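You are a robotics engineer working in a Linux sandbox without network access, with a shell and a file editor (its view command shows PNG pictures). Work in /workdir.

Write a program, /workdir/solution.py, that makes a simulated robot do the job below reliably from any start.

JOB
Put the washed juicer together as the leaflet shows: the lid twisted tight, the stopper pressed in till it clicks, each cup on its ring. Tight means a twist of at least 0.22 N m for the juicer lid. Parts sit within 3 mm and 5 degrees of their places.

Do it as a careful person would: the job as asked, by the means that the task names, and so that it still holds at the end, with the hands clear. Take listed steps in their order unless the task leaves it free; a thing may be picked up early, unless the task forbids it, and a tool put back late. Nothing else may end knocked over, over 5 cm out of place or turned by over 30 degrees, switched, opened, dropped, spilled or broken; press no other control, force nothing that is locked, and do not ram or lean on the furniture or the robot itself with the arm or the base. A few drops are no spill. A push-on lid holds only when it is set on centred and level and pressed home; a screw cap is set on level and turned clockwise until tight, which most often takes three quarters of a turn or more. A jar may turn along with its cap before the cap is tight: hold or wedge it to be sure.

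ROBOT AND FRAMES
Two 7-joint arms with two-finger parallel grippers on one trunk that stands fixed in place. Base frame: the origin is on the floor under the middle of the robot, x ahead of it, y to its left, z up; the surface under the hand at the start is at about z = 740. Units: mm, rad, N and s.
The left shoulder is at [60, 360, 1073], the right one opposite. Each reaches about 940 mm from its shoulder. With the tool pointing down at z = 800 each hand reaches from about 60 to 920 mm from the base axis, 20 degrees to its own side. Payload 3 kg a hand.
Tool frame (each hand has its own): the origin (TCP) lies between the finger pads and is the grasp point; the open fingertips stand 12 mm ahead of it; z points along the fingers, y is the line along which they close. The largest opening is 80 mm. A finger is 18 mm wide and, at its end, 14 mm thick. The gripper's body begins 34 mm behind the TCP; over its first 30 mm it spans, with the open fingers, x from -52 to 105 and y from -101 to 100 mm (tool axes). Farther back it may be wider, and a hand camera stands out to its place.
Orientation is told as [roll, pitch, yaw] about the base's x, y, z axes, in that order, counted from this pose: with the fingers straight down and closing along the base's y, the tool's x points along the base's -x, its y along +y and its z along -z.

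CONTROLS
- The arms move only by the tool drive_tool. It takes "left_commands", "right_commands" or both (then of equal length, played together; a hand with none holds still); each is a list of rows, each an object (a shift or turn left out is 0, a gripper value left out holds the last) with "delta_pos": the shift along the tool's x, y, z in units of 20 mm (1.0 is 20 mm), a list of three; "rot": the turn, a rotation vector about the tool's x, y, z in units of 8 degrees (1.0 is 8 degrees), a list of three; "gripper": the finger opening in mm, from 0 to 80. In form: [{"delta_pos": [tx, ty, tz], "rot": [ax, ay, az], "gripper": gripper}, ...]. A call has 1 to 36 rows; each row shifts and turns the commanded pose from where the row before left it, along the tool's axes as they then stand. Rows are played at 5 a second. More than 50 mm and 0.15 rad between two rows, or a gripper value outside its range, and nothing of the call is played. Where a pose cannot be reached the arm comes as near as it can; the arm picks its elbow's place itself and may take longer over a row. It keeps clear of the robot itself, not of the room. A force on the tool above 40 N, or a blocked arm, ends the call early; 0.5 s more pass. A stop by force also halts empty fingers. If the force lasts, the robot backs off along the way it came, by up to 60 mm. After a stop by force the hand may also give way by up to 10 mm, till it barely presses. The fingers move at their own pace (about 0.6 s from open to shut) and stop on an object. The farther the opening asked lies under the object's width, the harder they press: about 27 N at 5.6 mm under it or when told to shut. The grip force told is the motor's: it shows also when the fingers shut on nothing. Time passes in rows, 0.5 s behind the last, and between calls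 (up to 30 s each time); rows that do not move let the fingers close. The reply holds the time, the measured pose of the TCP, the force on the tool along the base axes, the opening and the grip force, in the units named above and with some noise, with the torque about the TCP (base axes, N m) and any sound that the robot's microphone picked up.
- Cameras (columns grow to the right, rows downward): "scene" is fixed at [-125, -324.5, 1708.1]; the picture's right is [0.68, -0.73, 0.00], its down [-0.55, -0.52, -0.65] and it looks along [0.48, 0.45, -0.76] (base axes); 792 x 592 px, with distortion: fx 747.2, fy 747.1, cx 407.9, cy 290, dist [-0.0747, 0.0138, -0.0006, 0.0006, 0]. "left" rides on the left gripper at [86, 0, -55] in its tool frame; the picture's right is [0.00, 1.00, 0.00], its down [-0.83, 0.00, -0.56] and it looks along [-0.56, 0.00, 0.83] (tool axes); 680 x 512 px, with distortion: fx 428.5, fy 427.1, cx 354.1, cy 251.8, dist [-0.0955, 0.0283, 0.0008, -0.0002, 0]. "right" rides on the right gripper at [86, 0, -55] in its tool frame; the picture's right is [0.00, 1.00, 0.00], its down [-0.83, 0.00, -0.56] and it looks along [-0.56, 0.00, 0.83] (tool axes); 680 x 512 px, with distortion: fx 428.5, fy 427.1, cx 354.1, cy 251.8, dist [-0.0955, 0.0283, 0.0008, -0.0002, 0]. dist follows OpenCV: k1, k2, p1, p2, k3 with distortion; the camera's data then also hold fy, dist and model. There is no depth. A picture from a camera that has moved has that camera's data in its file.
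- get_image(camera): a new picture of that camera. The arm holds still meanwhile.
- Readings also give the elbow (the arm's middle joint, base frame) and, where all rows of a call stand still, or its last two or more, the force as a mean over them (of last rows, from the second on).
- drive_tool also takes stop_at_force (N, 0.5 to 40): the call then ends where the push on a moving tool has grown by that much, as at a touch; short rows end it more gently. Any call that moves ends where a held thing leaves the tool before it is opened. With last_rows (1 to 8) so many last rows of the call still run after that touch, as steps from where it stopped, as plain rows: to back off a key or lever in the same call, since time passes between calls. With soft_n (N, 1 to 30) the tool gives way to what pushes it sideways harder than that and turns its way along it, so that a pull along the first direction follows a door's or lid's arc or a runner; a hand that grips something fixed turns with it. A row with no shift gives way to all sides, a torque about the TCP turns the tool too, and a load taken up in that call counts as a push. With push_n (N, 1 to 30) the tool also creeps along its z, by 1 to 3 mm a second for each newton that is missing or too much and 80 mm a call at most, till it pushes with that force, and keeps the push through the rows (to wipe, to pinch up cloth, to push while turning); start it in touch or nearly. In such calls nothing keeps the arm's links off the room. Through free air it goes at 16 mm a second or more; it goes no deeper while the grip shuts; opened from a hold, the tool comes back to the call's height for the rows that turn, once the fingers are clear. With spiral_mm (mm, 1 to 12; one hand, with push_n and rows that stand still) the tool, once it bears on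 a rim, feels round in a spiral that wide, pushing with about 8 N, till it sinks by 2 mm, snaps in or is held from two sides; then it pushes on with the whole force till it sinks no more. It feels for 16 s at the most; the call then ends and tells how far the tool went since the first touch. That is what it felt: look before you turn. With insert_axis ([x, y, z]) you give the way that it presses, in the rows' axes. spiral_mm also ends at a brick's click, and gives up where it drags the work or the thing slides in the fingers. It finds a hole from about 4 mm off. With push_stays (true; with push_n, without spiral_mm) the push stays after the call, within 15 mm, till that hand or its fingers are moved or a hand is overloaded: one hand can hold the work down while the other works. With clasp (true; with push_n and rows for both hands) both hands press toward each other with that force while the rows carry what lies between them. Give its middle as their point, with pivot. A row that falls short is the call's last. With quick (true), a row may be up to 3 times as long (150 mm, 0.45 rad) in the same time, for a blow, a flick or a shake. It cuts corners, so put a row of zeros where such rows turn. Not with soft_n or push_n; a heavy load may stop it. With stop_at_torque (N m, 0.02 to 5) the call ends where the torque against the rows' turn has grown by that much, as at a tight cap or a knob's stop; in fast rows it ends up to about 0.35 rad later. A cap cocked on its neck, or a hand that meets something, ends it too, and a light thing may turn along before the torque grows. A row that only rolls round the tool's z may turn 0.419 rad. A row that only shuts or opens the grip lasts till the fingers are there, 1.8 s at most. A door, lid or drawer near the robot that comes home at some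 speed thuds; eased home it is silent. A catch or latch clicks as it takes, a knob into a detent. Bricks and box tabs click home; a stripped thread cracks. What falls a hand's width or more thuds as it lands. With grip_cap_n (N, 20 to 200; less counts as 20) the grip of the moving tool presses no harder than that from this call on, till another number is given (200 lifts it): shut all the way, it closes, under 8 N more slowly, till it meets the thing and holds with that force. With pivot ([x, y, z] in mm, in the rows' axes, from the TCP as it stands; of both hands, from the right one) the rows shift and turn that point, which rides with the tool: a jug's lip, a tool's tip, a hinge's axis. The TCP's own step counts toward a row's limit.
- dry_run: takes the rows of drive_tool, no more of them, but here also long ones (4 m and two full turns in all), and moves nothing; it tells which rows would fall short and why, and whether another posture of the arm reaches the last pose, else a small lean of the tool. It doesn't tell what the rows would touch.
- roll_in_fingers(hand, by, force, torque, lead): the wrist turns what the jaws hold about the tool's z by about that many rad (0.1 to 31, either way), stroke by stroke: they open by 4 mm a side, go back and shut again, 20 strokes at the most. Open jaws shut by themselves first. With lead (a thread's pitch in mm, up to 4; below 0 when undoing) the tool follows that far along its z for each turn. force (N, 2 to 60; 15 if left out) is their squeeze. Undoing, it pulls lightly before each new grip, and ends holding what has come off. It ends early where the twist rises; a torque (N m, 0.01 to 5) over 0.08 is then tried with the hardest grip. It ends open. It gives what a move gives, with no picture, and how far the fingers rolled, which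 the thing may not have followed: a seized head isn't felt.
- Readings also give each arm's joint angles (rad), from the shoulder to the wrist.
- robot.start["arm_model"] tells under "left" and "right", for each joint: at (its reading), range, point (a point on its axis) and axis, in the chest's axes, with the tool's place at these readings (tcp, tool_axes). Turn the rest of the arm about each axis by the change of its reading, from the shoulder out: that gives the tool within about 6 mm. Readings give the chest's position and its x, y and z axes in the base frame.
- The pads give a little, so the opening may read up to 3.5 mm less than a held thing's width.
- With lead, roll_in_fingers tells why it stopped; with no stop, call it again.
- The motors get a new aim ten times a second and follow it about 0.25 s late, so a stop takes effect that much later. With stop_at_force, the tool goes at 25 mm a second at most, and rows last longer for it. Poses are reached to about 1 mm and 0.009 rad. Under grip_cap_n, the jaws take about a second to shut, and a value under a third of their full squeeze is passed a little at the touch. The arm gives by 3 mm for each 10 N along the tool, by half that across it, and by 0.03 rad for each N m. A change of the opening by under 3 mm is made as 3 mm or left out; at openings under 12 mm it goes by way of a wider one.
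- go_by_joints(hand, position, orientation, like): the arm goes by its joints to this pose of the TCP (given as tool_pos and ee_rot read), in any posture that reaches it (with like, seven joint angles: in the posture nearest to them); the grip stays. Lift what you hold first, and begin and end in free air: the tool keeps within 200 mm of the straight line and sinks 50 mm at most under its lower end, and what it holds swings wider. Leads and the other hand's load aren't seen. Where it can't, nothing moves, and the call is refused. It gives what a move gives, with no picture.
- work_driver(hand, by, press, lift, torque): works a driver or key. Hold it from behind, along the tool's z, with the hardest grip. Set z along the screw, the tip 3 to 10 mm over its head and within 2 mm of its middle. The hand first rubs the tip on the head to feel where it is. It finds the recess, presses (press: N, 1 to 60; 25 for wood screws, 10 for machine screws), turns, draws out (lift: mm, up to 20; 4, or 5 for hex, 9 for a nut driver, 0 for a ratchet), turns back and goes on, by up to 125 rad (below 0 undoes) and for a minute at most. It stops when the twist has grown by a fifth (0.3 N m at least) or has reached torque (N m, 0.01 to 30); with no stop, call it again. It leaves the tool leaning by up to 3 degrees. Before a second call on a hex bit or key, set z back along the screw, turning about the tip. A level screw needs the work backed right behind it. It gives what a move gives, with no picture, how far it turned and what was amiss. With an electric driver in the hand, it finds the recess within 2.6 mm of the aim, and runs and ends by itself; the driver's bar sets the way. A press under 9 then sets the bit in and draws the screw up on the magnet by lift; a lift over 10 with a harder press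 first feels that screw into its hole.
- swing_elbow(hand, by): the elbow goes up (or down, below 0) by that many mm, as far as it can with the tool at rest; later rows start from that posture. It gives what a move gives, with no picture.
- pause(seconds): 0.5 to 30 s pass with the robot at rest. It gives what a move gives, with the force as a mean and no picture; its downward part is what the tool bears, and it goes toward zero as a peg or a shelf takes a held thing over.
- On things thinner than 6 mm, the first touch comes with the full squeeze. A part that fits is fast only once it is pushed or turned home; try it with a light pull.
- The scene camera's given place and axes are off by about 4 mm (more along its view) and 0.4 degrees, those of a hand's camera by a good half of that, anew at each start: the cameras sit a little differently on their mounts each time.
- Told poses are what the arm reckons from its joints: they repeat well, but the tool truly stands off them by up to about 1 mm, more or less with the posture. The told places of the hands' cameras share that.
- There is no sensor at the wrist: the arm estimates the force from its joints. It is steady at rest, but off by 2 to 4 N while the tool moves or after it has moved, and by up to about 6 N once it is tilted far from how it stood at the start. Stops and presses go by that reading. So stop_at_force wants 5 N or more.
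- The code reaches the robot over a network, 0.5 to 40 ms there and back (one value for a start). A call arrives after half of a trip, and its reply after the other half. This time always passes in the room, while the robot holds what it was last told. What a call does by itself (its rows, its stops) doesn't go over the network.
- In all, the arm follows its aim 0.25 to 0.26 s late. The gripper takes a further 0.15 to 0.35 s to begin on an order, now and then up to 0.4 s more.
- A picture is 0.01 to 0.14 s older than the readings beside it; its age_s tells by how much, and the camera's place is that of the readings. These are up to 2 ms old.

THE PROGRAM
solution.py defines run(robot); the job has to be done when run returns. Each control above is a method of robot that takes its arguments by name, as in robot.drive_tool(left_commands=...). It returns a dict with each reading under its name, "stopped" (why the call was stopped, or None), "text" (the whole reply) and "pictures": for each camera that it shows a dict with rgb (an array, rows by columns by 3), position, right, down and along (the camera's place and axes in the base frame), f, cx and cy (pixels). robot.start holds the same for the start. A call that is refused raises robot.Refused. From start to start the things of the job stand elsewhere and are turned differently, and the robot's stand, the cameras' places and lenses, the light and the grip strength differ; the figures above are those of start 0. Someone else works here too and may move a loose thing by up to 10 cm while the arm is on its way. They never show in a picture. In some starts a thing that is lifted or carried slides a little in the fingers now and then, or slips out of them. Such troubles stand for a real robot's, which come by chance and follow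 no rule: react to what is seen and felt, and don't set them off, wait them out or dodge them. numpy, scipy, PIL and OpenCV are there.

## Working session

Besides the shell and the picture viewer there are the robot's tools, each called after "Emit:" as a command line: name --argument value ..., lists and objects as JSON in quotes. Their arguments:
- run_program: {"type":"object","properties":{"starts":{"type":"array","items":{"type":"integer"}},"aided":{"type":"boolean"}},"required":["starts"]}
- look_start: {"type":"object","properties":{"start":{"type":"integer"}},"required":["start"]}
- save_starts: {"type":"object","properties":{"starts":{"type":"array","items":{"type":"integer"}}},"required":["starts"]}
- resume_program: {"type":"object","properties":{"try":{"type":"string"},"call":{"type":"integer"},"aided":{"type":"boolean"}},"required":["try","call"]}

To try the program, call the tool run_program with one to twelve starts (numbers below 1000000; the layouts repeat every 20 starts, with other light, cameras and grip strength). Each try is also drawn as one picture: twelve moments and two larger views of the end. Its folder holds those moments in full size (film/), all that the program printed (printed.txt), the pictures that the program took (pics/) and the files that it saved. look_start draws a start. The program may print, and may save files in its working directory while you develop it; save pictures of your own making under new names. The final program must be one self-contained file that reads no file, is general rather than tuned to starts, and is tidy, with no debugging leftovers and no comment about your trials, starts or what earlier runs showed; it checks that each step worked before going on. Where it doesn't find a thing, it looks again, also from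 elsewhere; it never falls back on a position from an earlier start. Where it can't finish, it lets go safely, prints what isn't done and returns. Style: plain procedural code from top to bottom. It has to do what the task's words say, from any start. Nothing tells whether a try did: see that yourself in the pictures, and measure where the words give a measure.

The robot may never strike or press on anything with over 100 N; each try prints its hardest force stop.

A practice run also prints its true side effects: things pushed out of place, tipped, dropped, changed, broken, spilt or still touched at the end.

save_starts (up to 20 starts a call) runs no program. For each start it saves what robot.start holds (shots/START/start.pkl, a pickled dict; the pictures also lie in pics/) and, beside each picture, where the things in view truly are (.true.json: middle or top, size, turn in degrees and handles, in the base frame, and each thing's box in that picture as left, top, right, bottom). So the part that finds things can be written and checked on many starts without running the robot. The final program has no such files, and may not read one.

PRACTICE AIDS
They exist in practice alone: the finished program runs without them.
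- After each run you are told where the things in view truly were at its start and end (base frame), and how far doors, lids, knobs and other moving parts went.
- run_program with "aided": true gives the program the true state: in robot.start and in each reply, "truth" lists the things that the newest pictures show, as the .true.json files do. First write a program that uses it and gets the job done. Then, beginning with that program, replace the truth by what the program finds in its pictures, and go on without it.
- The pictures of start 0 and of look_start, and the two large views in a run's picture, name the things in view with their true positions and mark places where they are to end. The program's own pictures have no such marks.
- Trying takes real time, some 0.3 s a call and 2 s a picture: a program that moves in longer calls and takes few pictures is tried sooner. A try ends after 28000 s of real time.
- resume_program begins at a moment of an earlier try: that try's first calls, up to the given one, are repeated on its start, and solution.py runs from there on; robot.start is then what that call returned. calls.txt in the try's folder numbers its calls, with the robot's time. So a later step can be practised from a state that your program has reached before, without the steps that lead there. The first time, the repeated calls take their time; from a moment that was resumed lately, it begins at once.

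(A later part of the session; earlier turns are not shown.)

```bash
cd /workdir; cat dev/t70.py dev/t72.py; cat dev/fake.py; ls runs/053_start273; cat src/b_shapes.py
```

```text
import fake,sys
from fake import *
G=fake.G
s=int(sys.argv[1]); name=sys.argv[2]; pos=[float(sys.argv[3]),float(sys.argv[4]),740]; dyaw=float(sys.argv[5]) if len(sys.argv)>5 else 0
def sv():
    setup(s); print('was',where[name][:2,3].round(),yaw_of(where[name])/DEG,'area',state['area'],'wall',state['wall'],'hull',state['table'].round().tolist())
    where[name]=upright(pos,yaw_of(where[name])+dyaw*DEG)
G['survey']=sv
_p=G['plans_to_leave']
def p(hand,stance,rest):
    nm,inside=held[hand]; sp=free_spots(nm); r=_p(hand,stance,rest)
    print('  plans',len(r),'spots',len(sp),[x[:2].tolist() for x in sp[:6]],'pose',(pose_of(hand)/[1,1,1,DEG,DEG,DEG]).round())
    return r
G['plans_to_leave']=p
t=time.time(); r=Fake(); run(r); print(' '.join(LOG),time.time()-t)
"""someone moves the part that is next: python t72.py seed count"""
import fake,sys
from fake import *
G=fake.G
R=np.random.default_rng(int(sys.argv[1])); t0=time.time(); n=bad=0
names=list(SEATS)
_shove=G['shove']
def shove(name,hand,first,last):
    LOG.append('SHOVE'); old=where[name].copy(); park(OTHER[hand]); set_grip(hand,8); travel(hand,way_for('take',name,first)[0]); move(hand,first); move(hand,last); move(hand,way_for('take',name,pose_of(hand))[0])
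    where[name]=frame((last-first)[:3]*0.85)@old
G['shove']=shove
_lose=G['lose']; TRUE={}
def lose(name): TRUE[name]=where[name].copy(); _lose(name)
G['lose']=lose
def find(name): where[name]=TRUE[name]; del state['lost'][name]
G['find']=find
while time.time()-t0<float(sys.argv[2]):
    s=int(R.integers(20,40)); name=names[R.integers(12)]; LOG.clear()
    for store in (where,held,mount,state): store.clear()
    r=Fake(); state.update(robot=r,readings=r.start,built=['motor'],failed=[],blocked=[],lost={},snapped=False); setup(s)
    for e in names[:names.index(name)]: where[e]=seat(e); state['built'].append(e)
    old=where[name]
    for _ in range(200):
        d=R.uniform(60,100)*heading(R.uniform(0,7)); P=upright(old[:3,3]+d,yaw_of(old)+R.uniform(-.5,.5)); skin=carry(P,SHAPES[name]['skin'])
        if skin[:,1].max()<state['wall']-8 and P[0,3]>state['table'][:,0].min()-40 and skin[:,0].max()<1085 and min(gap(o,local(p,skin+UP)).min() for o,p in scene(name))>5: break
    else: continue
    where[name]=P; t=time.time()
    try: ok=persist(put_on,name)
    except Exception: ok=False; LOG.append(traceback.format_exc()[-400:])
    n+=1; bad+=not ok
    if not ok or 'Trouble' in ' '.join(LOG): print('OK ' if ok else 'BAD',s,name,old[:2,3].round().tolist(),P[:2,3].round().tolist(),round(yaw_of(P)/DEG),' '.join(LOG)[:260],'%.0fs'%(time.time()-t),flush=True)
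print('cases',n,'bad',bad)
"""runs the real flow on a kinematic stand-in with perfect vision; python fake.py layouts"""
import vt,sys,time,traceback
from vt import *
exec(''.join(open(f).read() for f in sorted(glob.glob('/workdir/src/[e-z]_*.py'))), vars(vt))
from vt import *
G=vars(vt)
class Fake:
    class Refused(Exception): pass
    def __init__(s):
        s.T={h:tool_frame(PARKED[h]) for h in HANDS}; s.w={h:80. for h in HANDS}; s.n=0; s.rows=0; s.start=s.reply(); s.turned=0
    def reply(s,stopped=None,text=''):
        r=dict(stopped=stopped,text=text)
        for h in HANDS:
            p=pose_from(h,s.T[h]); r.update({h+'_tool_pos':list(p[:3]),h+'_ee_rot':list(p[3:]),h+'_grip_width':s.w[h],h+'_finger_force':20,h+'_elbow':posture(h,p)[2],h+'_joint angles':[0,0,0.58*posture(h,p)[0][0]+0.1,0,0,0,-0.785],h+'_ft_force':[0,0,0],h+'_wrist_torque':[0,0,1.0 if getattr(s,'turned',0)>184*DEG else 0]})
        return r
    def pause(s,**k): return s.reply()
    def swing_elbow(s,**k): return s.reply()
    def dry_run(s,**k): return dict(text='')
    def drive_tool(s,**k):
        s.n+=1
        for h in HANDS:
            for row in k.get(h+'_commands',[]):
                s.rows+=1
                s.T[h]=s.T[h]@frame(20*np.array(row.get('delta_pos',[0,0,0.])),Rotation.from_rotvec(8*DEG*np.array(row.get('rot',[0,0,0.]))).as_matrix())
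                if 'gripper' in row: s.w[h]=max(row['gripper'],OUT.get('width',0) if row['gripper']<33 and OUT.get('taking') else 0)
                if 'stop_at_torque' in k:
                    s.turned+=8*DEG*row['rot'][2]
                    if s.turned>184*DEG: return s.reply('torque')
        return s.reply(text='heard: snap')
OUT={}
def patch(name,f): old=G[name]; G[name]=f; return old
patch('look',lambda h:dict(tool=tool_frame(pose_of(h)),hand=h))
patch('best_fit',lambda v,n,p,s,pv=None:(0.9,p.copy()))
_take=patch('take',None)
def take(name,key,pose):
    OUT.update(taking=True,width=key[1][1]-1)
    takes=options('take',name,where[name],scene(name),OUT.get('spare',False))
    LOG.append('%s:%s%d'%(name[:3],key[0][0],takes[key][0] if key in takes else -1))
    try: _take(name,key,pose)
    finally: OUT['taking']=False
G['take']=take
_mot=patch('move_on_table',None)
def mot(name):
    OUT['spare']=True; LOG.append('RELAY(')
    try: _mot(name)
    finally: OUT['spare']=False
    LOG.append('->%s)'%where[name][:2,3].round().astype(int).tolist() if name in where else '?)')
G['move_on_table']=mot
_feel=patch('feel',None)
def feel(hand,pose,step=5.0,force=6.0):
    left=_feel(hand,pose,step,force)
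    if hand in held:
        name,inside=held[hand]; P=state['robot'].T[hand]@inside; low=carry(P,SHAPES[name]['skin'])[:,2].min()
        floor=resting(name)[2,3] if np.linalg.norm((P-seat(name))[:2,3])<5 else TABLE
        if low<floor: state['robot'].T[hand][2,3]+=floor-low; act('pause'); return floor-low
    return left
G['feel']=feel
_tt=patch('touch_top',None)
def tt(*a): _tt(*a); return 0
G['touch_top']=tt
_stroke=patch('stroke_of',None)
def stroke(h):
    r=_stroke(h); OUT['stroke '+h]='%s%d/%d'%(h[0],r[0],(r[1][5]-r[2][5])/DEG) if r[0]<np.inf else h[0]+'-'; return r
G['stroke_of']=stroke
def setup(s):
    m,w=pickle.load(open('/workdir/data/%d/cal.pkl'%s,'rb')); where.clear(); where.update(w); held.clear()
    T=truths(pickle.load(open('/workdir/data/%d/truth.pkl'%s,'rb')))
    for n in T:
        if n not in where or np.linalg.norm((where[n]-T[n])[:2,3])>30 and n!='leaflet': where[n]=T[n]
    note_area(); state['wall']={0:702,1:652,2:602,3:602,4:550,5:552,6:552,7:602,8:652,9:602,10:550,11:602,12:602,13:552,14:552,15:602,16:552,17:552,18:600,19:602}[s%20]-3
LOG=[]
G['print']=lambda *a:LOG.append('[%s]'%' '.join(map(str,a)))
if __name__=='__main__':
  for s in map(int,sys.argv[1:]):
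    LOG.clear(); t=time.time(); G['survey']=lambda:setup(s); r=Fake()
    try: run(r)
    except Exception: LOG.append(traceback.format_exc()[-700:])
    print(s,' '.join(LOG),OUT.get('stroke left'),OUT.get('stroke right'),'rows',r.rows,'%.0fs'%(time.time()-t),flush=True)
calls.txt
film
film.png
pics
printed.txt
solution.py
# ---------------------------------------------------------------- shapes of the things

def tube(z0, z1, r0, r1=None, wall=99.0, x=0.0, clear=False):
    """An upright round solid with the radius r0 at the height z0 and r1 at z1."""
    return dict(z=(z0, z1), low=(r0,), high=(r1 or r0,), wall=wall, x=x, clear=clear)


def block(z0, z1, low, high=None):
    """A solid between two rectangles, each given as (x0, x1, y0, y1)."""
    return dict(z=(z0, z1), low=low, high=high or low, clear=False)


def ring(r, z, x=0.0, y=0.0, arc=(0, 360)):
    """Points along a level circle, each with its tangent."""
    count = int(max(r, 12) * (arc[1] - arc[0]) * DEG / 3)
    a = (arc[0] + (np.arange(count) + 0.5) * (arc[1] - arc[0]) / count) * DEG
    return np.stack([x + r * np.cos(a), y + r * np.sin(a), z + 0 * a, -np.sin(a), np.cos(a), 0 * a], 1)


def line(a, b, step=2.5):
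    """Points along a straight edge, each with its tangent."""
    a, b = np.array(a, float), np.array(b, float)
    length = np.linalg.norm(b - a)
    along = np.linspace(1.5, length - 1.5, max(3, int(length / step)))[:, None]
    return np.hstack([a + along * unit(b - a), 0 * along + unit(b - a)])


def outline(z, x0, x1, y0, y1, step=2.5):
    corners = [(x0, y0, z), (x1, y0, z), (x1, y1, z), (x0, y1, z)]
    return np.vstack([line(corners[i - 1], corners[i], step) for i in range(4)])


def posts(z0, z1, x0, x1, y0, y1):
    return np.vstack([line((x, y, z0), (x, y, z1)) for x in (x0, x1) for y in (y0, y1)])


def shape(solids, marks, paint, edges=(), flanks=(), period=None, rests=(), coat=()):
    """Marks are the level edges that show from above. Flanks are cones, (r0, z0, r1, z1, x), whose
    outline depends on the viewpoint. The period is the turn after which the thing looks the same.
    Rests are its tilts, in degrees about its x and y, when it has fallen over; the coat is its paint
    then, unless it has one colour all over."""
    skin = []
    for solid in solids:
        z0, z1 = solid['z']
        for t in np.linspace(0, 1, int((z1 - z0) / 9) + 2):
            size = (1 - t) * np.array(solid['low']) + t * np.array(solid['high'])
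            z = z0 + t * (z1 - z0)
            skin.append(ring(size[0], z, solid['x'])[::2] if len(size) == 1 else outline(z, *size, step=7))
    skin = np.vstack(skin)[:, :3]
    middle = (skin.min(0) + skin.max(0)) / 2
    all_over = [(paint[0][0], 0.93 * skin[::len(skin) // 150 + 1] + 0.07 * middle)] if len(paint) == 1 else paint
    paint, coat = [[(colour, np.vstack(spots)[:, :3]) for colour, *spots in kind] for kind in (paint, coat or all_over)]
    return dict(solids=solids, marks=np.vstack(marks), edges=np.vstack([*marks, *edges]), flanks=flanks, rests=rests,
                paint=paint, coat=coat, period=period, skin=skin, middle=middle, height=skin[:, 2].max(),
                reach=np.linalg.norm(skin - middle, axis=1).max(), radius=np.hypot(skin[:, 0], skin[:, 1]).max())


def cup(clear, paint, edges):
    return shape([tube(0, 76, 26.8, 29.7, 2.5, clear=clear), tube(0, 4, 26.8, clear=clear)],
                 [ring(30, 75.6), ring(27.15, 75.7)], paint, [ring(27.1, 0.4), *edges], [(27.1, 0, 29.9, 76, 0)],
                 rests=[(0, 88), (0, 180)])


SHAPES = {
    'motor': shape(
        [block(0, 6, (-140, 140, -65, 65)), tube(6, 95, 60, 57), tube(95, 102, 55.8, wall=4.3), tube(95, 126, 7, 5)],
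        [ring(r, 6, x) for r in (31.3, 33.6) for x in (-100, 100)]
        + [ring(r, 102, arc=(-70, 250)) for r in (51.6, 55.8)],
        [('red', ring(25, 95), ring(40, 95)),
         ('light', *[line((x - 18, y, 6), (x + 18, y, 6)) for x in (-100, 100) for y in (-45, -41)])],
        [line((-105, y, 6), (105, y, 6), 6) for y in (-65, 65)] + [line((x, -30, 6), (x, 30, 6)) for x in (-140, 140)],
        period=2 * np.pi),
    'leaflet': shape(
        [block(0, 265, (-210, 210, -96, 96), (-210, 210, 52, 56))],
        [line((-210, -96, 1), (210, -96, 1), 5)],
        [('red', [(x, -80.6, 28) for x in (-162, -42, 106, 136)], [(x, -37.6, 105) for x in (-162, -82, 0, 162)]),
         ('dark', [(x, -80.6, 28) for x in (56, 66, 86, 156)]),
         ('light', [(x, -80.6, 28) for x in (-110, -95, 10, 30)])],
        [line((x, -96, 1), (x, 52, 265), 5) for x in (-210, 210)], period=2 * np.pi),
    'block': shape(
        [block(0, 18, (-20, 20, -20, 20))], [outline(18, -20, 20, -20, 20), ring(6.5, 18)],
        [('tan', ring(14, 18))], [outline(0, -20, 20, -20, 20), posts(0, 18, -20, 20, -20, 20)], period=np.pi / 2),
    'hopper': shape(
        [tube(0, 16, 28.7, wall=3), tube(16, 36.5, 28.7, 44.5, 5), tube(36.5, 45, 44.5, wall=3.3)],
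        [ring(44.8, 45.2), ring(41.1, 45.1)], [('red', ring(43, 45), ring(33, 29))],
        [ring(44.8, 36.4), ring(41.1, 36.5), ring(20.9, 15.7), ring(29, 1)],
        [(29, 0, 29, 16, 0), (44.7, 36.5, 44.7, 45, 0)], rests=[(0, 67), (0, 180)]),
    'bowl': shape(
        [tube(0, 50, 49.5, wall=2.5, clear=True), tube(0, 4, 49.5, wall=37), tube(0, 29.7, 11.5, x=-88.5),
         block(10, 24, (-82, -49, -8, 8)), block(0, 16, (-11, 11, -56, -49)), block(8, 12, (49, 92, -16, 16)),
         block(12, 30, (48, 93, -16.5, -14.5)), block(12, 30, (48, 93, 14.5, 16.5))],
        [ring(49.5, 50), ring(47, 50), ring(49.5, 4), ring(12.8, 4), ring(11.4, 29.7, -88.5), ring(6.1, 29.7, -88.5),
         outline(16, -11, 11, -56, -49), *[line((50, y, 30), (93, y, 30)) for y in (-16.8, 16.8)]],
        [('orange', outline(16, -9, 9, -55, -51)), ('dark', ring(30, 4), ring(8, 29.7, -88.5))],
        [line((-79, y, 24), (-52, y, 24)) for y in (-8, 8)] + [line((50, y, 30), (93, y, 30)) for y in (-14.4, 14.4)]
        + [line((93, y, 10), (93, y, 30)) for y in (-16.7, 16.7)] + [line((93, -16, 9.7), (93, 16, 9.7), 1)],
        [(10.8, 0, 11.5, 29.7, -88.5), (49.5, 0, 49.5, 50, 0)], period=2 * np.pi, rests=[(-90, 0), (0, 180)]),
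    'seal': shape(
        [tube(0, 4, 12, wall=3.5), tube(4, 12, 17.7, wall=9.2)],
        [ring(18.1, 11.3), ring(8.5, 11.8)], [('white', ring(13, 12))],
        [ring(18.1, 3.6), ring(9, 0)], [(18.1, 4, 18.1, 12, 0)], rests=[(0, 90), (0, 180)]),
    'gate': shape(
        [block(0, 2.2, (-3.5, 3.5, -13.3, 13.3), (-5, 5, -13.3, 13.3)), block(2.2, 32, (-5, 5, -13.3, 13.3))],
        [outline(31.9, -4.95, 4.95, -12.8, 12.8, 1.5)], [('yellow', outline(32, -2, 2, -10.5, 10.5))],
        [outline(0.3, -3.55, 3.55, -12.8, 12.8, 1.5), posts(2, 31, -4.95, 4.95, -12.8, 12.8),
         *[line((x, -12.8, 2), (x, 12.8, 2), 1.5) for x in (-4.95, 4.95)]],
        period=np.pi, rests=[(0, 90), (90, 0)]),
    'stopper': shape(
        [tube(0, 11.5, 5.8), tube(11.5, 21.5, 11), tube(21.5, 24, 11, 9)],
        [ring(11.1, 21.6)], [('orange', ring(7, 24))],
        [ring(9.4, 23.4), ring(11, 11.5), ring(5.7, 0)], [(11, 11.5, 11, 21.5, 0), (5.9, 0, 5.9, 11.5, 0)],
        rests=[(0, 66), (0, 90), (0, 180)]),
    'auger': shape(
        [tube(0, 30, 19.5, 27), tube(30, 48, 28), tube(48, 58, 27, 20), tube(58, 72, 11), tube(72, 74, 10, 8)],
        [ring(10.7, 72.9)], [('brown', ring(6, 74), ring(17, 58))],
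        [ring(11, 57.5), ring(20, -0.5)], [(11, 58, 11, 72, 0)], rests=[(0, 80), (0, 120)]),
    'cage': shape(
        [tube(0, 6, 45.5, wall=4.3), tube(6, 44, 45.5, wall=4.3, clear=True), tube(44, 55, 45.5, wall=4.3)],
        [ring(r, z) for r in (45.5, 41.2) for z in (55, 6)], [('light', ring(43.5, 55))],
        [ring(45.5, 44), ring(41.2, 44), ring(45.5, 0.5)], rests=[(0, 90), (0, 180)],
        coat=[('plain', ring(45.3, 49), ring(45.3, 3))]),
    'strainer': shape(
        [tube(0, 8, 27.2, wall=8.8), tube(8, 51.5, 27.2, 38.3, 2), tube(51.5, 63.5, 39.5, wall=3.3)],
        [ring(39.5, 63.5), ring(36.2, 63.5)], [('dark', ring(37.8, 63.5))],
        [ring(39.5, 51.5), ring(36, 52.3), ring(18.4, 7), ring(27, 0.5), ring(27.3, 8)],
        [(27.2, 8, 38.3, 51, 0), (39.5, 51.5, 39.5, 63.5, 0)], rests=[(0, 76), (0, 180)],
        coat=[('dark', ring(39.3, 57), ring(27, 4), ring(23, 0))]),
    'lid': shape(
        [tube(0, 14, 53.7, wall=3.3), tube(14, 36, 49.7, wall=2.5, clear=True),
         tube(36, 50, 49.7, 24.6, 5, clear=True), tube(50, 95, 24.6, wall=4, clear=True)],
        [ring(24.6, 95), ring(20.8, 95), ring(53.7, 14), ring(49.7, 36.3), ring(20.8, 50)], [('plain', ring(35, 44))],
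        [ring(53.7, 0), ring(47.2, 14), ring(24.7, 50.8)], [(24.6, 50, 24.6, 95, 0)], rests=[(0, 113)]),
    'pulp cup': cup(False, [('dark', ring(28, 76), ring(10, 60))], []),
    'pusher': shape(
        [tube(0, 43, 19), tube(43, 50, 19, 25), tube(50, 53, 25), tube(53, 86, 14), tube(86, 88, 14, 11)],
        [ring(13.9, 85), ring(25, 52.5)], [('dark', ring(7, 88), ring(20, 53))],
        [ring(19, -1), ring(13.9, 52.8)], [(13.9, 53, 13.9, 85, 0), (19.4, 0, 19.4, 43, 0)],
        rests=[(0, 84), (0, 108)]),
    'juice cup': cup(True, [('plain', ring(28, 76))], [ring(24.1, 3.8)]),
    'finger': shape(
        [block(-12, 12, (-9, 9, 0, 16), (-9, 9, 0, 14)), block(-36, -12, (-11, 11, 2, 30), (-10, 10, 0, 18))],
        [outline(12, -9, 9, 0, 14)], []),
    'pads': shape(
        [block(-5.9, 9.2, (-9, 9, 40, 49)), block(-5.9, 9.2, (-9, 9, -49, -40))],
        [line((x0, side * y0, z0), (x1, side * y1, z1), 0.5) for side in (1, -1) for x0, y0, z0, x1, y1, z1 in (
            (9, 49, -6, 9, 49, 9), (9, 39, 9.2, 9, 50, 9.2),
            (9, 48.7, -5.9, -9, 48.7, -5.9), (-9, 40, -5.6, -9, 49, -5.6))],
        [('dark', *[line((9, y, -5), (9, y, 8)) for y in (-45, 45)])], period=np.pi),
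}


def laid_down(name, rotation):
    """The place of a thing that is turned so, with its middle over the origin and its lowest point on it."""
    model = SHAPES[name]
    return frame(-np.append((rotation @ model['middle'])[:2], (model['skin'] @ rotation[2]).min()), rotation)


def gap(name, points, opaque=False):
    """Signed distance from points, given in the thing's own frame, to its solids."""
    x, y, z = points[..., 0], points[..., 1], points[..., 2]
    nearest = np.full(x.shape, np.inf)
    for solid in SHAPES[name]['solids']:
        if opaque and solid['clear']:
            continue
        z0, z1 = solid['z']
        t = np.clip((z - z0) / (z1 - z0), 0, 1)
        size = [a + t * (b - a) for a, b in zip(solid['low'], solid['high'])]
        if len(size) == 1:
            beyond = np.hypot(x - solid['x'], y) - size[0]
            apart = [np.maximum(beyond, -beyond - solid['wall'])]
        else:
            apart = [np.maximum(size[0] - x, x - size[1]), np.maximum(size[2] - y, y - size[3])]
        apart.append(np.maximum(z0 - z, z - z1))
        outside = np.sqrt(sum(np.maximum(d, 0) ** 2 for d in apart))
        nearest = np.minimum(nearest, outside + np.minimum(np.maximum.reduce(apart), 0))
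    return nearest
```

```bash
cd /workdir; cat src/a_head.py src/e_arms.py; ls runs/053_start273/film runs/053_start273/pics | head -150 | tr '\n' ' '
```

```text
"""Puts the slow juicer together in the order of its leaflet.

Lengths are in mm and angles in rad. The place of a thing is a 4 x 4 matrix with its origin in the
middle of the thing's foot. The pose of a hand is [x, y, z, roll, pitch, yaw], as the robot reads it.
"""
from itertools import product

import cv2
import numpy as np
from scipy.ndimage import map_coordinates
from scipy.spatial.transform import Rotation

TABLE = 740.0
HANDS = ('left', 'right')
UP = np.array([0.0, 0.0, 1.0])
DEG = np.pi / 180
FALLEN = 30 * DEG
TOOL_DOWN = np.diag([-1.0, 1.0, -1.0])

where = {}      # name: place in the base frame, for each thing that is not in a hand
held = {}       # hand: (name, place in the tool frame)
mount = {}      # camera: correction of its place
state = {}      # the robot, its last readings, the work area and the parts on the motor so far
rng = np.random.default_rng(0)


class Trouble(Exception):
    """A step did not work out."""


# ---------------------------------------------------------------- geometry

def unit(v):
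    return v / np.maximum(np.linalg.norm(v, axis=-1, keepdims=True), 1e-9)


def heading(angle):
    return np.array([np.cos(angle), np.sin(angle), 0.0])


def wrap(angle, period=2 * np.pi):
    return (angle + period / 2) % period - period / 2


def frame(position, rotation=np.eye(3)):
    place = np.eye(4)
    place[:3, :3], place[:3, 3] = rotation, position
    return place


def upright(position, yaw=0.0):
    return frame(position, Rotation.from_rotvec(yaw * UP).as_matrix())


def yaw_of(place):
    return np.arctan2(place[1, 0], place[0, 0])


def tilt_of(place):
    return np.arccos(np.clip(place[2, 2], -1, 1))


def carry(place, points):
    return points @ place[:3, :3].T + place[:3, 3]


def local(place, points):
    return (points - place[:3, 3]) @ place[:3, :3]


def shifted(twist, pivot):
    """The motion that turns by twist[3:] about the pivot and shifts by twist[:3]."""
    turn = Rotation.from_rotvec(twist[3:]).as_matrix()
    return frame(pivot - turn @ pivot + twist[:3], turn)


def tool_axes(poses):
    return Rotation.from_euler('xyz', np.asarray(poses)[..., 3:]).as_matrix() @ TOOL_DOWN


def tool_frame(pose):
    return frame(pose[:3], tool_axes(pose))


# ---------------------------------------------------------------- arms

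SIDE = {'left': 1, 'right': -1}
OTHER = {'left': 'right', 'right': 'left'}
PARKED = {hand: np.array([480, 360 * SIDE[hand], 1260, 0, 0, 0.0]) for hand in HANDS}
JOINT_LOW = np.array([-2.7, -1.6, -1.0, 0.2, -2.7, 0.12, -3.5])
JOINT_HIGH = np.array([1.2, 1.6, 1.0, 3.02, 2.7, 3.0, 1.93])


def posture(hand, poses):
    """For poses of a hand, with the elbow up: joint angles, wrist, elbow, the arm's stretch and the forearm's axis."""
    side, axes = SIDE[hand], tool_axes(poses.reshape(-1, 6)).reshape(*poses.shape[:-1], 3, 3)
    shoulder, z = np.array([60, 360 * side, 1073.0]), axes[..., 2]
    upper, fore = np.hypot(316, 82.5), np.hypot(384, 82.5)

    def angle(a, b, about):
        return np.arctan2((np.cross(a, b) * about).sum(-1), (a * b).sum(-1))

    def swung(by):
        return np.sin(by)[..., None] * out + np.cos(by)[..., None] * UP

    flange = poses[..., :3] - 207 * z
    along = unit((flange - shoulder) * [1, 1, 0]) - 0.5 * UP
    for _ in range(8):
        offset = unit(along - (along * z).sum(-1, keepdims=True) * z)
        wrist = flange - 88 * offset
        stretch, out = np.linalg.norm(wrist - shoulder, axis=-1), unit((wrist - shoulder) * [1, 1, 0])
        dip = np.arccos((wrist - shoulder)[..., 2] / stretch)
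        rise = dip - np.arccos(np.clip((upper ** 2 + stretch ** 2 - fore ** 2) / (2 * upper * stretch), -1, 1))
        fall = dip + np.arccos(np.clip((fore ** 2 + stretch ** 2 - upper ** 2) / (2 * fore * stretch), -1, 1))
        fall += np.arctan2(82.5, 384)
        along = swung(fall)
    lean = rise - np.arctan2(82.5, 316)
    joints = np.stack([-side * np.arctan2(out[..., 1], out[..., 0]), lean, 0 * lean, fall - lean,
                       -side * angle(np.cross(UP, out), unit(np.cross(along, z)), along),
                       np.arccos(np.clip((along * z).sum(-1), -1, 1)),
                       wrap(np.pi / 4 - side * angle(offset, -axes[..., 0], z)) - np.pi / 4], -1)
    return joints, wrist, shoulder + upper * swung(rise), stretch, along


def strain(hand, poses):
    """A cost for poses that are near the end of the arm's range; infinite beyond it."""
    joints, _, _, stretch, _ = posture(hand, poses)
    room = np.minimum(joints - JOINT_LOW, JOINT_HIGH - joints).min(-1)
    cost = 0.03 * np.maximum(stretch - 640, 0) ** 2 + 600 * np.maximum(0.35 - room, 0) ** 2
    return np.where((room > 0) & (stretch < 712), cost, np.inf)


def unwound(hand, poses, last_joint=-np.pi / 4):
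    """The same poses with the yaw counted so that the last joint is within half a turn of an angle."""
    poses = np.array(poses, float)
    middle = np.arctan2(poses[..., 1] - 360 * SIDE[hand], poses[..., 0] - 60) + SIDE[hand] * last_joint
    poses[..., 5] = middle + wrap(poses[..., 5] - middle)
    return poses


def moved(pose, offset):
    return pose + np.append(offset, [0, 0, 0])


def pose_from(hand, tools):
    angles = Rotation.from_matrix(tools[..., :3, :3] @ TOOL_DOWN).as_euler('xyz')
    return unwound(hand, np.concatenate([tools[..., :3, 3], angles], -1))


def act(control, **arguments):
    reply = getattr(state['robot'], control)(**arguments)
    if 'left_tool_pos' in reply:
        state['readings'] = reply
        state['snapped'] |= 'heard: snap' in reply['text']
    return reply


def drive(hand, rows, **options):
    return act('drive_tool', **{hand + '_commands': rows}, **options)


def reading(hand, name):
    return state['readings'][hand + '_' + name]


def pose_of(hand):
    return unwound(hand, [*reading(hand, 'tool_pos'), *reading(hand, 'ee_rot')], reading(hand, 'joint angles')[6])


def between(a, b, step, turn):
    count = int(max(np.linalg.norm((b - a)[:3]) / step, np.linalg.norm((b - a)[3:]) / turn)) + 1
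    return np.linspace(a, b, count + 1)


def rows_through(hand, poses, step=40.0, turn=0.13):
    """Rows that lead from where the hand is through the poses, with a halt at each corner."""
    rows, last = [], pose_of(hand)
    for pose in poses:
        way = between(last, pose, step, turn)
        axes = tool_axes(way)
        rows += [{}] if rows else []
        for i in range(len(way) - 1):
            rows.append({'delta_pos': ((way[i + 1] - way[i])[:3] @ axes[i] / 20).tolist(),
                         'rot': (Rotation.from_matrix(axes[i].T @ axes[i + 1]).as_rotvec() / (8 * DEG)).tolist()})
        last = pose
    return rows


def move(hand, *poses, step=40.0, turn=0.13, **options):
    """Moves through the poses in straight lines; gives the last reply."""
    rows = rows_through(hand, poses, step, turn)
    for first in range(0, len(rows), 36):
        reply = drive(hand, rows[first:first + 36], **options)
        if reply['stopped'] or 'out of reach' in reply['text']:
            break
    return reply


def feel(hand, pose, step=5.0, force=6.0):
    """Moves slowly toward a pose till something is touched; gives the way that is left. As the force
    reading is noisy, a stop counts as a touch only if a second push gets no farther."""
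    left = np.inf
    for _ in range(5):
        stopped = move(hand, pose, step=step, stop_at_force=force)['stopped']
        before, left = left, np.linalg.norm((pose - pose_of(hand))[:3])
        if not stopped or left < 4.5 or before - left < 1.5:
            break
    check_hold(hand)
    return left


def nudge(hand, up):
    """Raises the aim of the hand, or lowers it; against something that gives a steady push."""
    drive(hand, rows_through(hand, [moved(pose_of(hand), up * UP)], 15) + [{}])


def check_hold(hand):
    """Makes sure that the load of a hand is still in it. A weak grip is read again after a while."""
    def empty():
        return reading(hand, 'grip_width') < 1.2 or reading(hand, 'finger_force') < 1.5

    if hand in held and empty() and act('pause', seconds=1.5) and empty():
        name, inside = held.pop(hand)
        state['lost'][name] = (tool_frame(pose_of(hand)) @ inside)[:3, 3]
        raise Trouble('the %s is not in the %s hand' % (name, hand))


def set_grip(hand, opening):
    if abs(reading(hand, 'grip_width') - opening) > 1:
        drive(hand, [{'gripper': float(opening)}])


def look(hand):
    picture = act('get_image', camera=hand)['pictures'][hand]
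    return make_view(picture, hand, tool_frame(pose_of(hand)), reading(hand, 'grip_width'))


# ---------------------------------------------------------------- keeping clear

def hand_balls(opening):
    """Balls that enclose the hand, as rows of x, y, z and radius in the tool frame."""
    finger = ((6.5, 7, 9, 3), (3, 7, 5, 7), (3, 7, -2, 7), (3, 8, -9, 8), (3, 11, -17, 10), (3, 14, -26, 12))
    parts = [(a * x, b * (opening / 2 + y), z, r) for x, y, z, r in finger for a in (1, -1) for b in (1, -1)]
    parts += [(x, y, -46, 12) for x in (-10, 10) for y in np.linspace(-91, 91, 13)]
    parts += [(0, y, -78, 33) for y in np.linspace(-73, 73, 5)]
    parts += [(-38, 0, -60, 20), (86, -5, -66, 19), (86, 5, -66, 19), (55, 0, -82, 14), (0, -60, -127, 36),
              (0, 0, -135, 50), (0, 0, -175, 54), (0, 0, -207, 64)]
    return np.array(parts, float)


def balls(hand, poses, opening, load=None):
    """Centres and radii of balls that enclose the hand, its load, a (name, place in the tool), and the
    forearm, which reaches the wrist by a plate on its inner side."""
    parts, axes = hand_balls(opening), tool_axes(poses)
    if load:
        skin = SHAPES[load[0]]['skin']
        parts = np.vstack([parts, [(*point, 2) for point in carry(load[1], skin[::len(skin) // 90 + 1])]])
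    _, wrist, elbow, _, along = posture(hand, poses)
    inward = SIDE[hand] * unit(np.cross(axes[..., 2], along))
    arm = [wrist + share * (elbow - wrist) for share in np.linspace(0, 1, 6)]
    arm += [wrist - back * along + out * inward for back, out in ((0, 85), (70, 85), (140, 75), (210, 50))]
    centres = poses[:, None, :3] + np.einsum('pij,bj->pbi', axes, parts[:, :3])
    return np.concatenate([centres, np.stack(arm, 1)], 1), np.append(parts[:, 3], [64] * 6 + [48, 42, 42, 48])


def clearance(hand, poses, opening, things, other, load=None):
    """For each pose: the room to the table, the other arm, the left wall and each thing, and how far
    the hand sticks out of the area in which the things were found, beyond which there may be more walls."""
    centres, radii = balls(hand, poses, opening, load)
    theirs, their_radii = balls(OTHER[hand], other[None], 80)
    mine, large = radii > 15, their_radii > 15
    apart = np.linalg.norm(centres[:, mine, None] - theirs[0, large], axis=-1) - radii[mine, None] - their_radii[large]
    room = [(centres[..., 2] - radii).min(1) - TABLE, apart.min((1, 2)) - 10,
            state['wall'] - (centres[..., 1] + radii).max(1)]
    for name, place in things:
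        points = local(place, centres)
        gaps = np.linalg.norm(points - SHAPES[name]['middle'], axis=-1) - SHAPES[name]['reach']
        near = gaps < radii + 30
        gaps[near] = gap(name, points[near])
        room.append((gaps - radii).min(1))
    left, right, back = state['area']
    beyond = np.maximum.reduce([centres[..., 1] - left, right - centres[..., 1], centres[..., 0] - back]) + radii
    return np.stack(room, 1), np.maximum(beyond.max(1), 0)


def smooth(hand, poses):
    """Whether the arm can follow each row of poses without a leap of its joints."""
    leaps = abs(np.diff(posture(hand, poses)[0], axis=-2)).max((-1, -2))
    return np.isfinite(strain(hand, poses[..., 1:, :])).all(-1) & (leaps < 0.6)


def routes(hand, goal):
    """Clear ways to a pose, each up or down, across, and up or down, the best first. A hand that leans
    may straighten on the way. Those that come near the other arm or stick out of the work area are
    left till last."""
    start = pose_of(hand)
    around = (reading(hand, 'grip_width'), scene(), pose_of(OTHER[hand]), held.get(hand))
    ends, stuck_out = clearance(hand, np.array([start, goal]), *around)
    margins = [110, 12, min(12, *ends[:, 2] - 3)] + [12] * len(where)
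    halfway = (start + goal)[:2] / 2
    hubs = [halfway, [480, 200 * SIDE[hand]], [0.5 * min(start[0], goal[0]) + 180, halfway[1]]]
    choices, doubtful = [], []
    for z in [start[2], goal[2], *np.arange(min(start[2], goal[2], 980) + 20, 1200, 30)]:
        for lean in (1, 0) if abs(np.append(start[3:5], goal[3:5])).max() > 20 * DEG else [1]:
            a, b = [np.array([*pose[:2], z, *pose[3:5] * lean, pose[5]]) for pose in (start, goal)]
            bends = [[a, np.append(hub, a[2:]), np.append(hub, last[2:]), last]
                     for hub in hubs for last in (b, moved(b, max(goal[2] - z, 0) * UP))]
            for way in [[a, b]] + bends:
                length = sum(np.linalg.norm((q - p)[:3]) for p, q in zip([start, *way], [*way, goal]))
                choices.append((length + 0.2 * abs(z - 1020) + 40 * len(way) - 100 * lean, way))
    for _, way in sorted(choices, key=lambda choice: choice[0]):
        legs = [between(start, way[0], 15, 0.12), np.vstack([between(p, q, 15, 0.12) for p, q in zip(way, way[1:])]),
                between(way[-1], goal, 15, 0.12)]
        poses = np.vstack(legs)
        if not smooth(hand, poses[np.isfinite(strain(hand, poses)).argmax():]):
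            continue
        room, beyond = clearance(hand, poses, *around)
        first, last = [np.minimum(end, 2) - 1.5 + np.minimum(25 * abs(leg - pose)[:, 3:].max(1, keepdims=True), 11)
                       for end, leg, pose in zip(ends, legs[::2], (start, goal))]
        short = (np.vstack([first, *[margins] * len(legs[1]), last]) - room).max(0)
        doubt = max(short[1], beyond.max() - stuck_out.max() - 8)
        corners = [*way, goal]
        if np.delete(short, 1).max() <= 0:
            if doubt <= 0:
                yield corners
            elif doubt < 60:
                doubtful.append((doubt, corners))
    yield from [corners for _, corners in sorted(doubtful, key=lambda entry: entry[0])]


def in_reach(hand, poses):
    rows = [row for row in rows_through(hand, poses, 150, 0.5) if row]
    return 'fall short' not in state['robot'].dry_run(**{hand + '_commands': rows[:36]})['text']


def untwist(hand):
    """As an arm moves, its first and third joints wind up against each other and its elbow leans out,
    to where there may be a wall. This turns them back, if the hand is in free air."""
    pose, before = pose_of(hand), np.inf
    room = clearance(hand, pose[None], reading(hand, 'grip_width'), scene(), pose_of(OTHER[hand]), held.get(hand))[0]
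    for _ in range(4 if room.min() > 20 else 0):
        joints = np.array(reading(hand, 'joint angles'))
        winding = joints[2] - 0.58 * posture(hand, pose)[0][0] - 0.1
        if not 0.25 < abs(winding) < before - 0.05:
            return
        before, joints[:3] = abs(winding), joints[:3] + np.clip(winding, -0.6, 0.6) * np.array([1, 0, -1])
        try:
            act('go_by_joints', hand=hand, position=pose[:3].tolist(), orientation=wrap(pose[3:]).tolist(),
                like=joints.tolist())
        except state['robot'].Refused:
            return
        check_hold(hand)


def clear_way(hand, goal):
    """The corners of a clear way to a pose that the arm can follow, or None."""
    return next((way for _, way in zip(range(12), routes(hand, unwound(hand, goal))) if in_reach(hand, way)), None)


def follow(hand, way):
    """Takes a hand along a way, in stages that are the shorter the more the forearm has to roll. Where
    it is stopped, it goes one stage back."""
    for corner in way:
        if abs((corner - pose_of(hand)) * [1, 1, 1, 100, 100, 100]).max() > 2.5:
            stages = between(pose_of(hand), corner, 230, 2.4)
            roll = np.ptp(posture(hand, between(stages[0], corner, 30, 0.15))[0][:, 4])
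            stages = np.linspace(stages[0], corner, max(len(stages), int(roll / 0.6) + 2))
            for before, stage in zip(stages, stages[1:]):
                stopped = move(hand, stage)['stopped']
                check_hold(hand)
                if stopped or np.linalg.norm((pose_of(hand) - stage)[:3]) > 12:
                    move(hand, before, step=20, turn=0.07)
                    raise Trouble('the %s hand was stopped on its way' % hand)
                untwist(hand)


def travel(hand, goal):
    way = clear_way(hand, goal)
    if not way:
        raise Trouble('no clear way for the %s hand' % hand)
    follow(hand, way)


def park(hand):
    if abs(pose_of(hand) - PARKED[hand]).max() > 5:
        travel(hand, PARKED[hand])


runs/053_start273/film: 00_0s.png 01_37s.png 02_91s.png 03_129s.png 04_166s.png 05_233s.png 06_289s.png 07_398s.png 08_492s.png 09_677s.png 10_808s.png 11_898s.png  runs/053_start273/pics: 000_left.json 000_left.png 000_right.json 000_right.png 000_scene.json 000_scene.png 008_left.json 008_left.png 011_left.json 011_left.png 014_left.json 014_left.png 018_left.json 018_left.png 021_left.json 021_left.png 024_left.json 024_left.png 028_left.json 028_left.png 031_left.json 031_left.png 040_right.json 040_right.png 043_right.json 043_right.png 046_right.json 046_right.png 050_right.json 050_right.png 053_right.json 053_right.png 057_right.json 057_right.png 060_right.json 060_right.png 063_right.json 063_right.png 071_right.json 071_right.png 074_right.json 074_right.png 081_right.json 081_right.png 087_right.json 087_right.png 092_right.json 092_right.png 107_left.json 107_left.png 111_left.json 111_left.png 116_left.json 116_left.png 151_left.json 151_left.png 156_left.json 156_left.png 159_left.json 159_left.png 164_left.json 164_left.png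 168_left.json 168_left.png 172_left.json 172_left.png 179_left.json 179_left.png 182_left.json 182_left.png 191_left.json 191_left.png 195_left.json 195_left.png 203_left.json 203_left.png 218_right.json 218_right.png 222_right.json 222_right.png 231_right.json 231_right.png 235_right.json 235_right.png 243_right.json 243_right.png 268_left.json 268_left.png 271_left.json 271_left.png 281_left.json 281_left.png 285_left.json 285_left.png 295_left.json 295_left.png 301_left.json 301_left.png 304_left.json 304_left.png 314_left.json 314_left.png 316_left.json 316_left.png 324_left.json 324_left.png 338_right.json 338_right.png 341_right.json 341_right.png 350_right.json 350_right.png 354_right.json 354_right.png 369_right.json 369_right.png 375_right.json 375_right.png 378_right.json 378_right.png 389_right.json 389_right.png 392_right.json 392_right.png 398_right.json 398_right.png 409_left.json 409_left.png 412_left.json 412_left.png 427_left.json 427_left.png 444_right.json 444_right.png 447_right.json 
```

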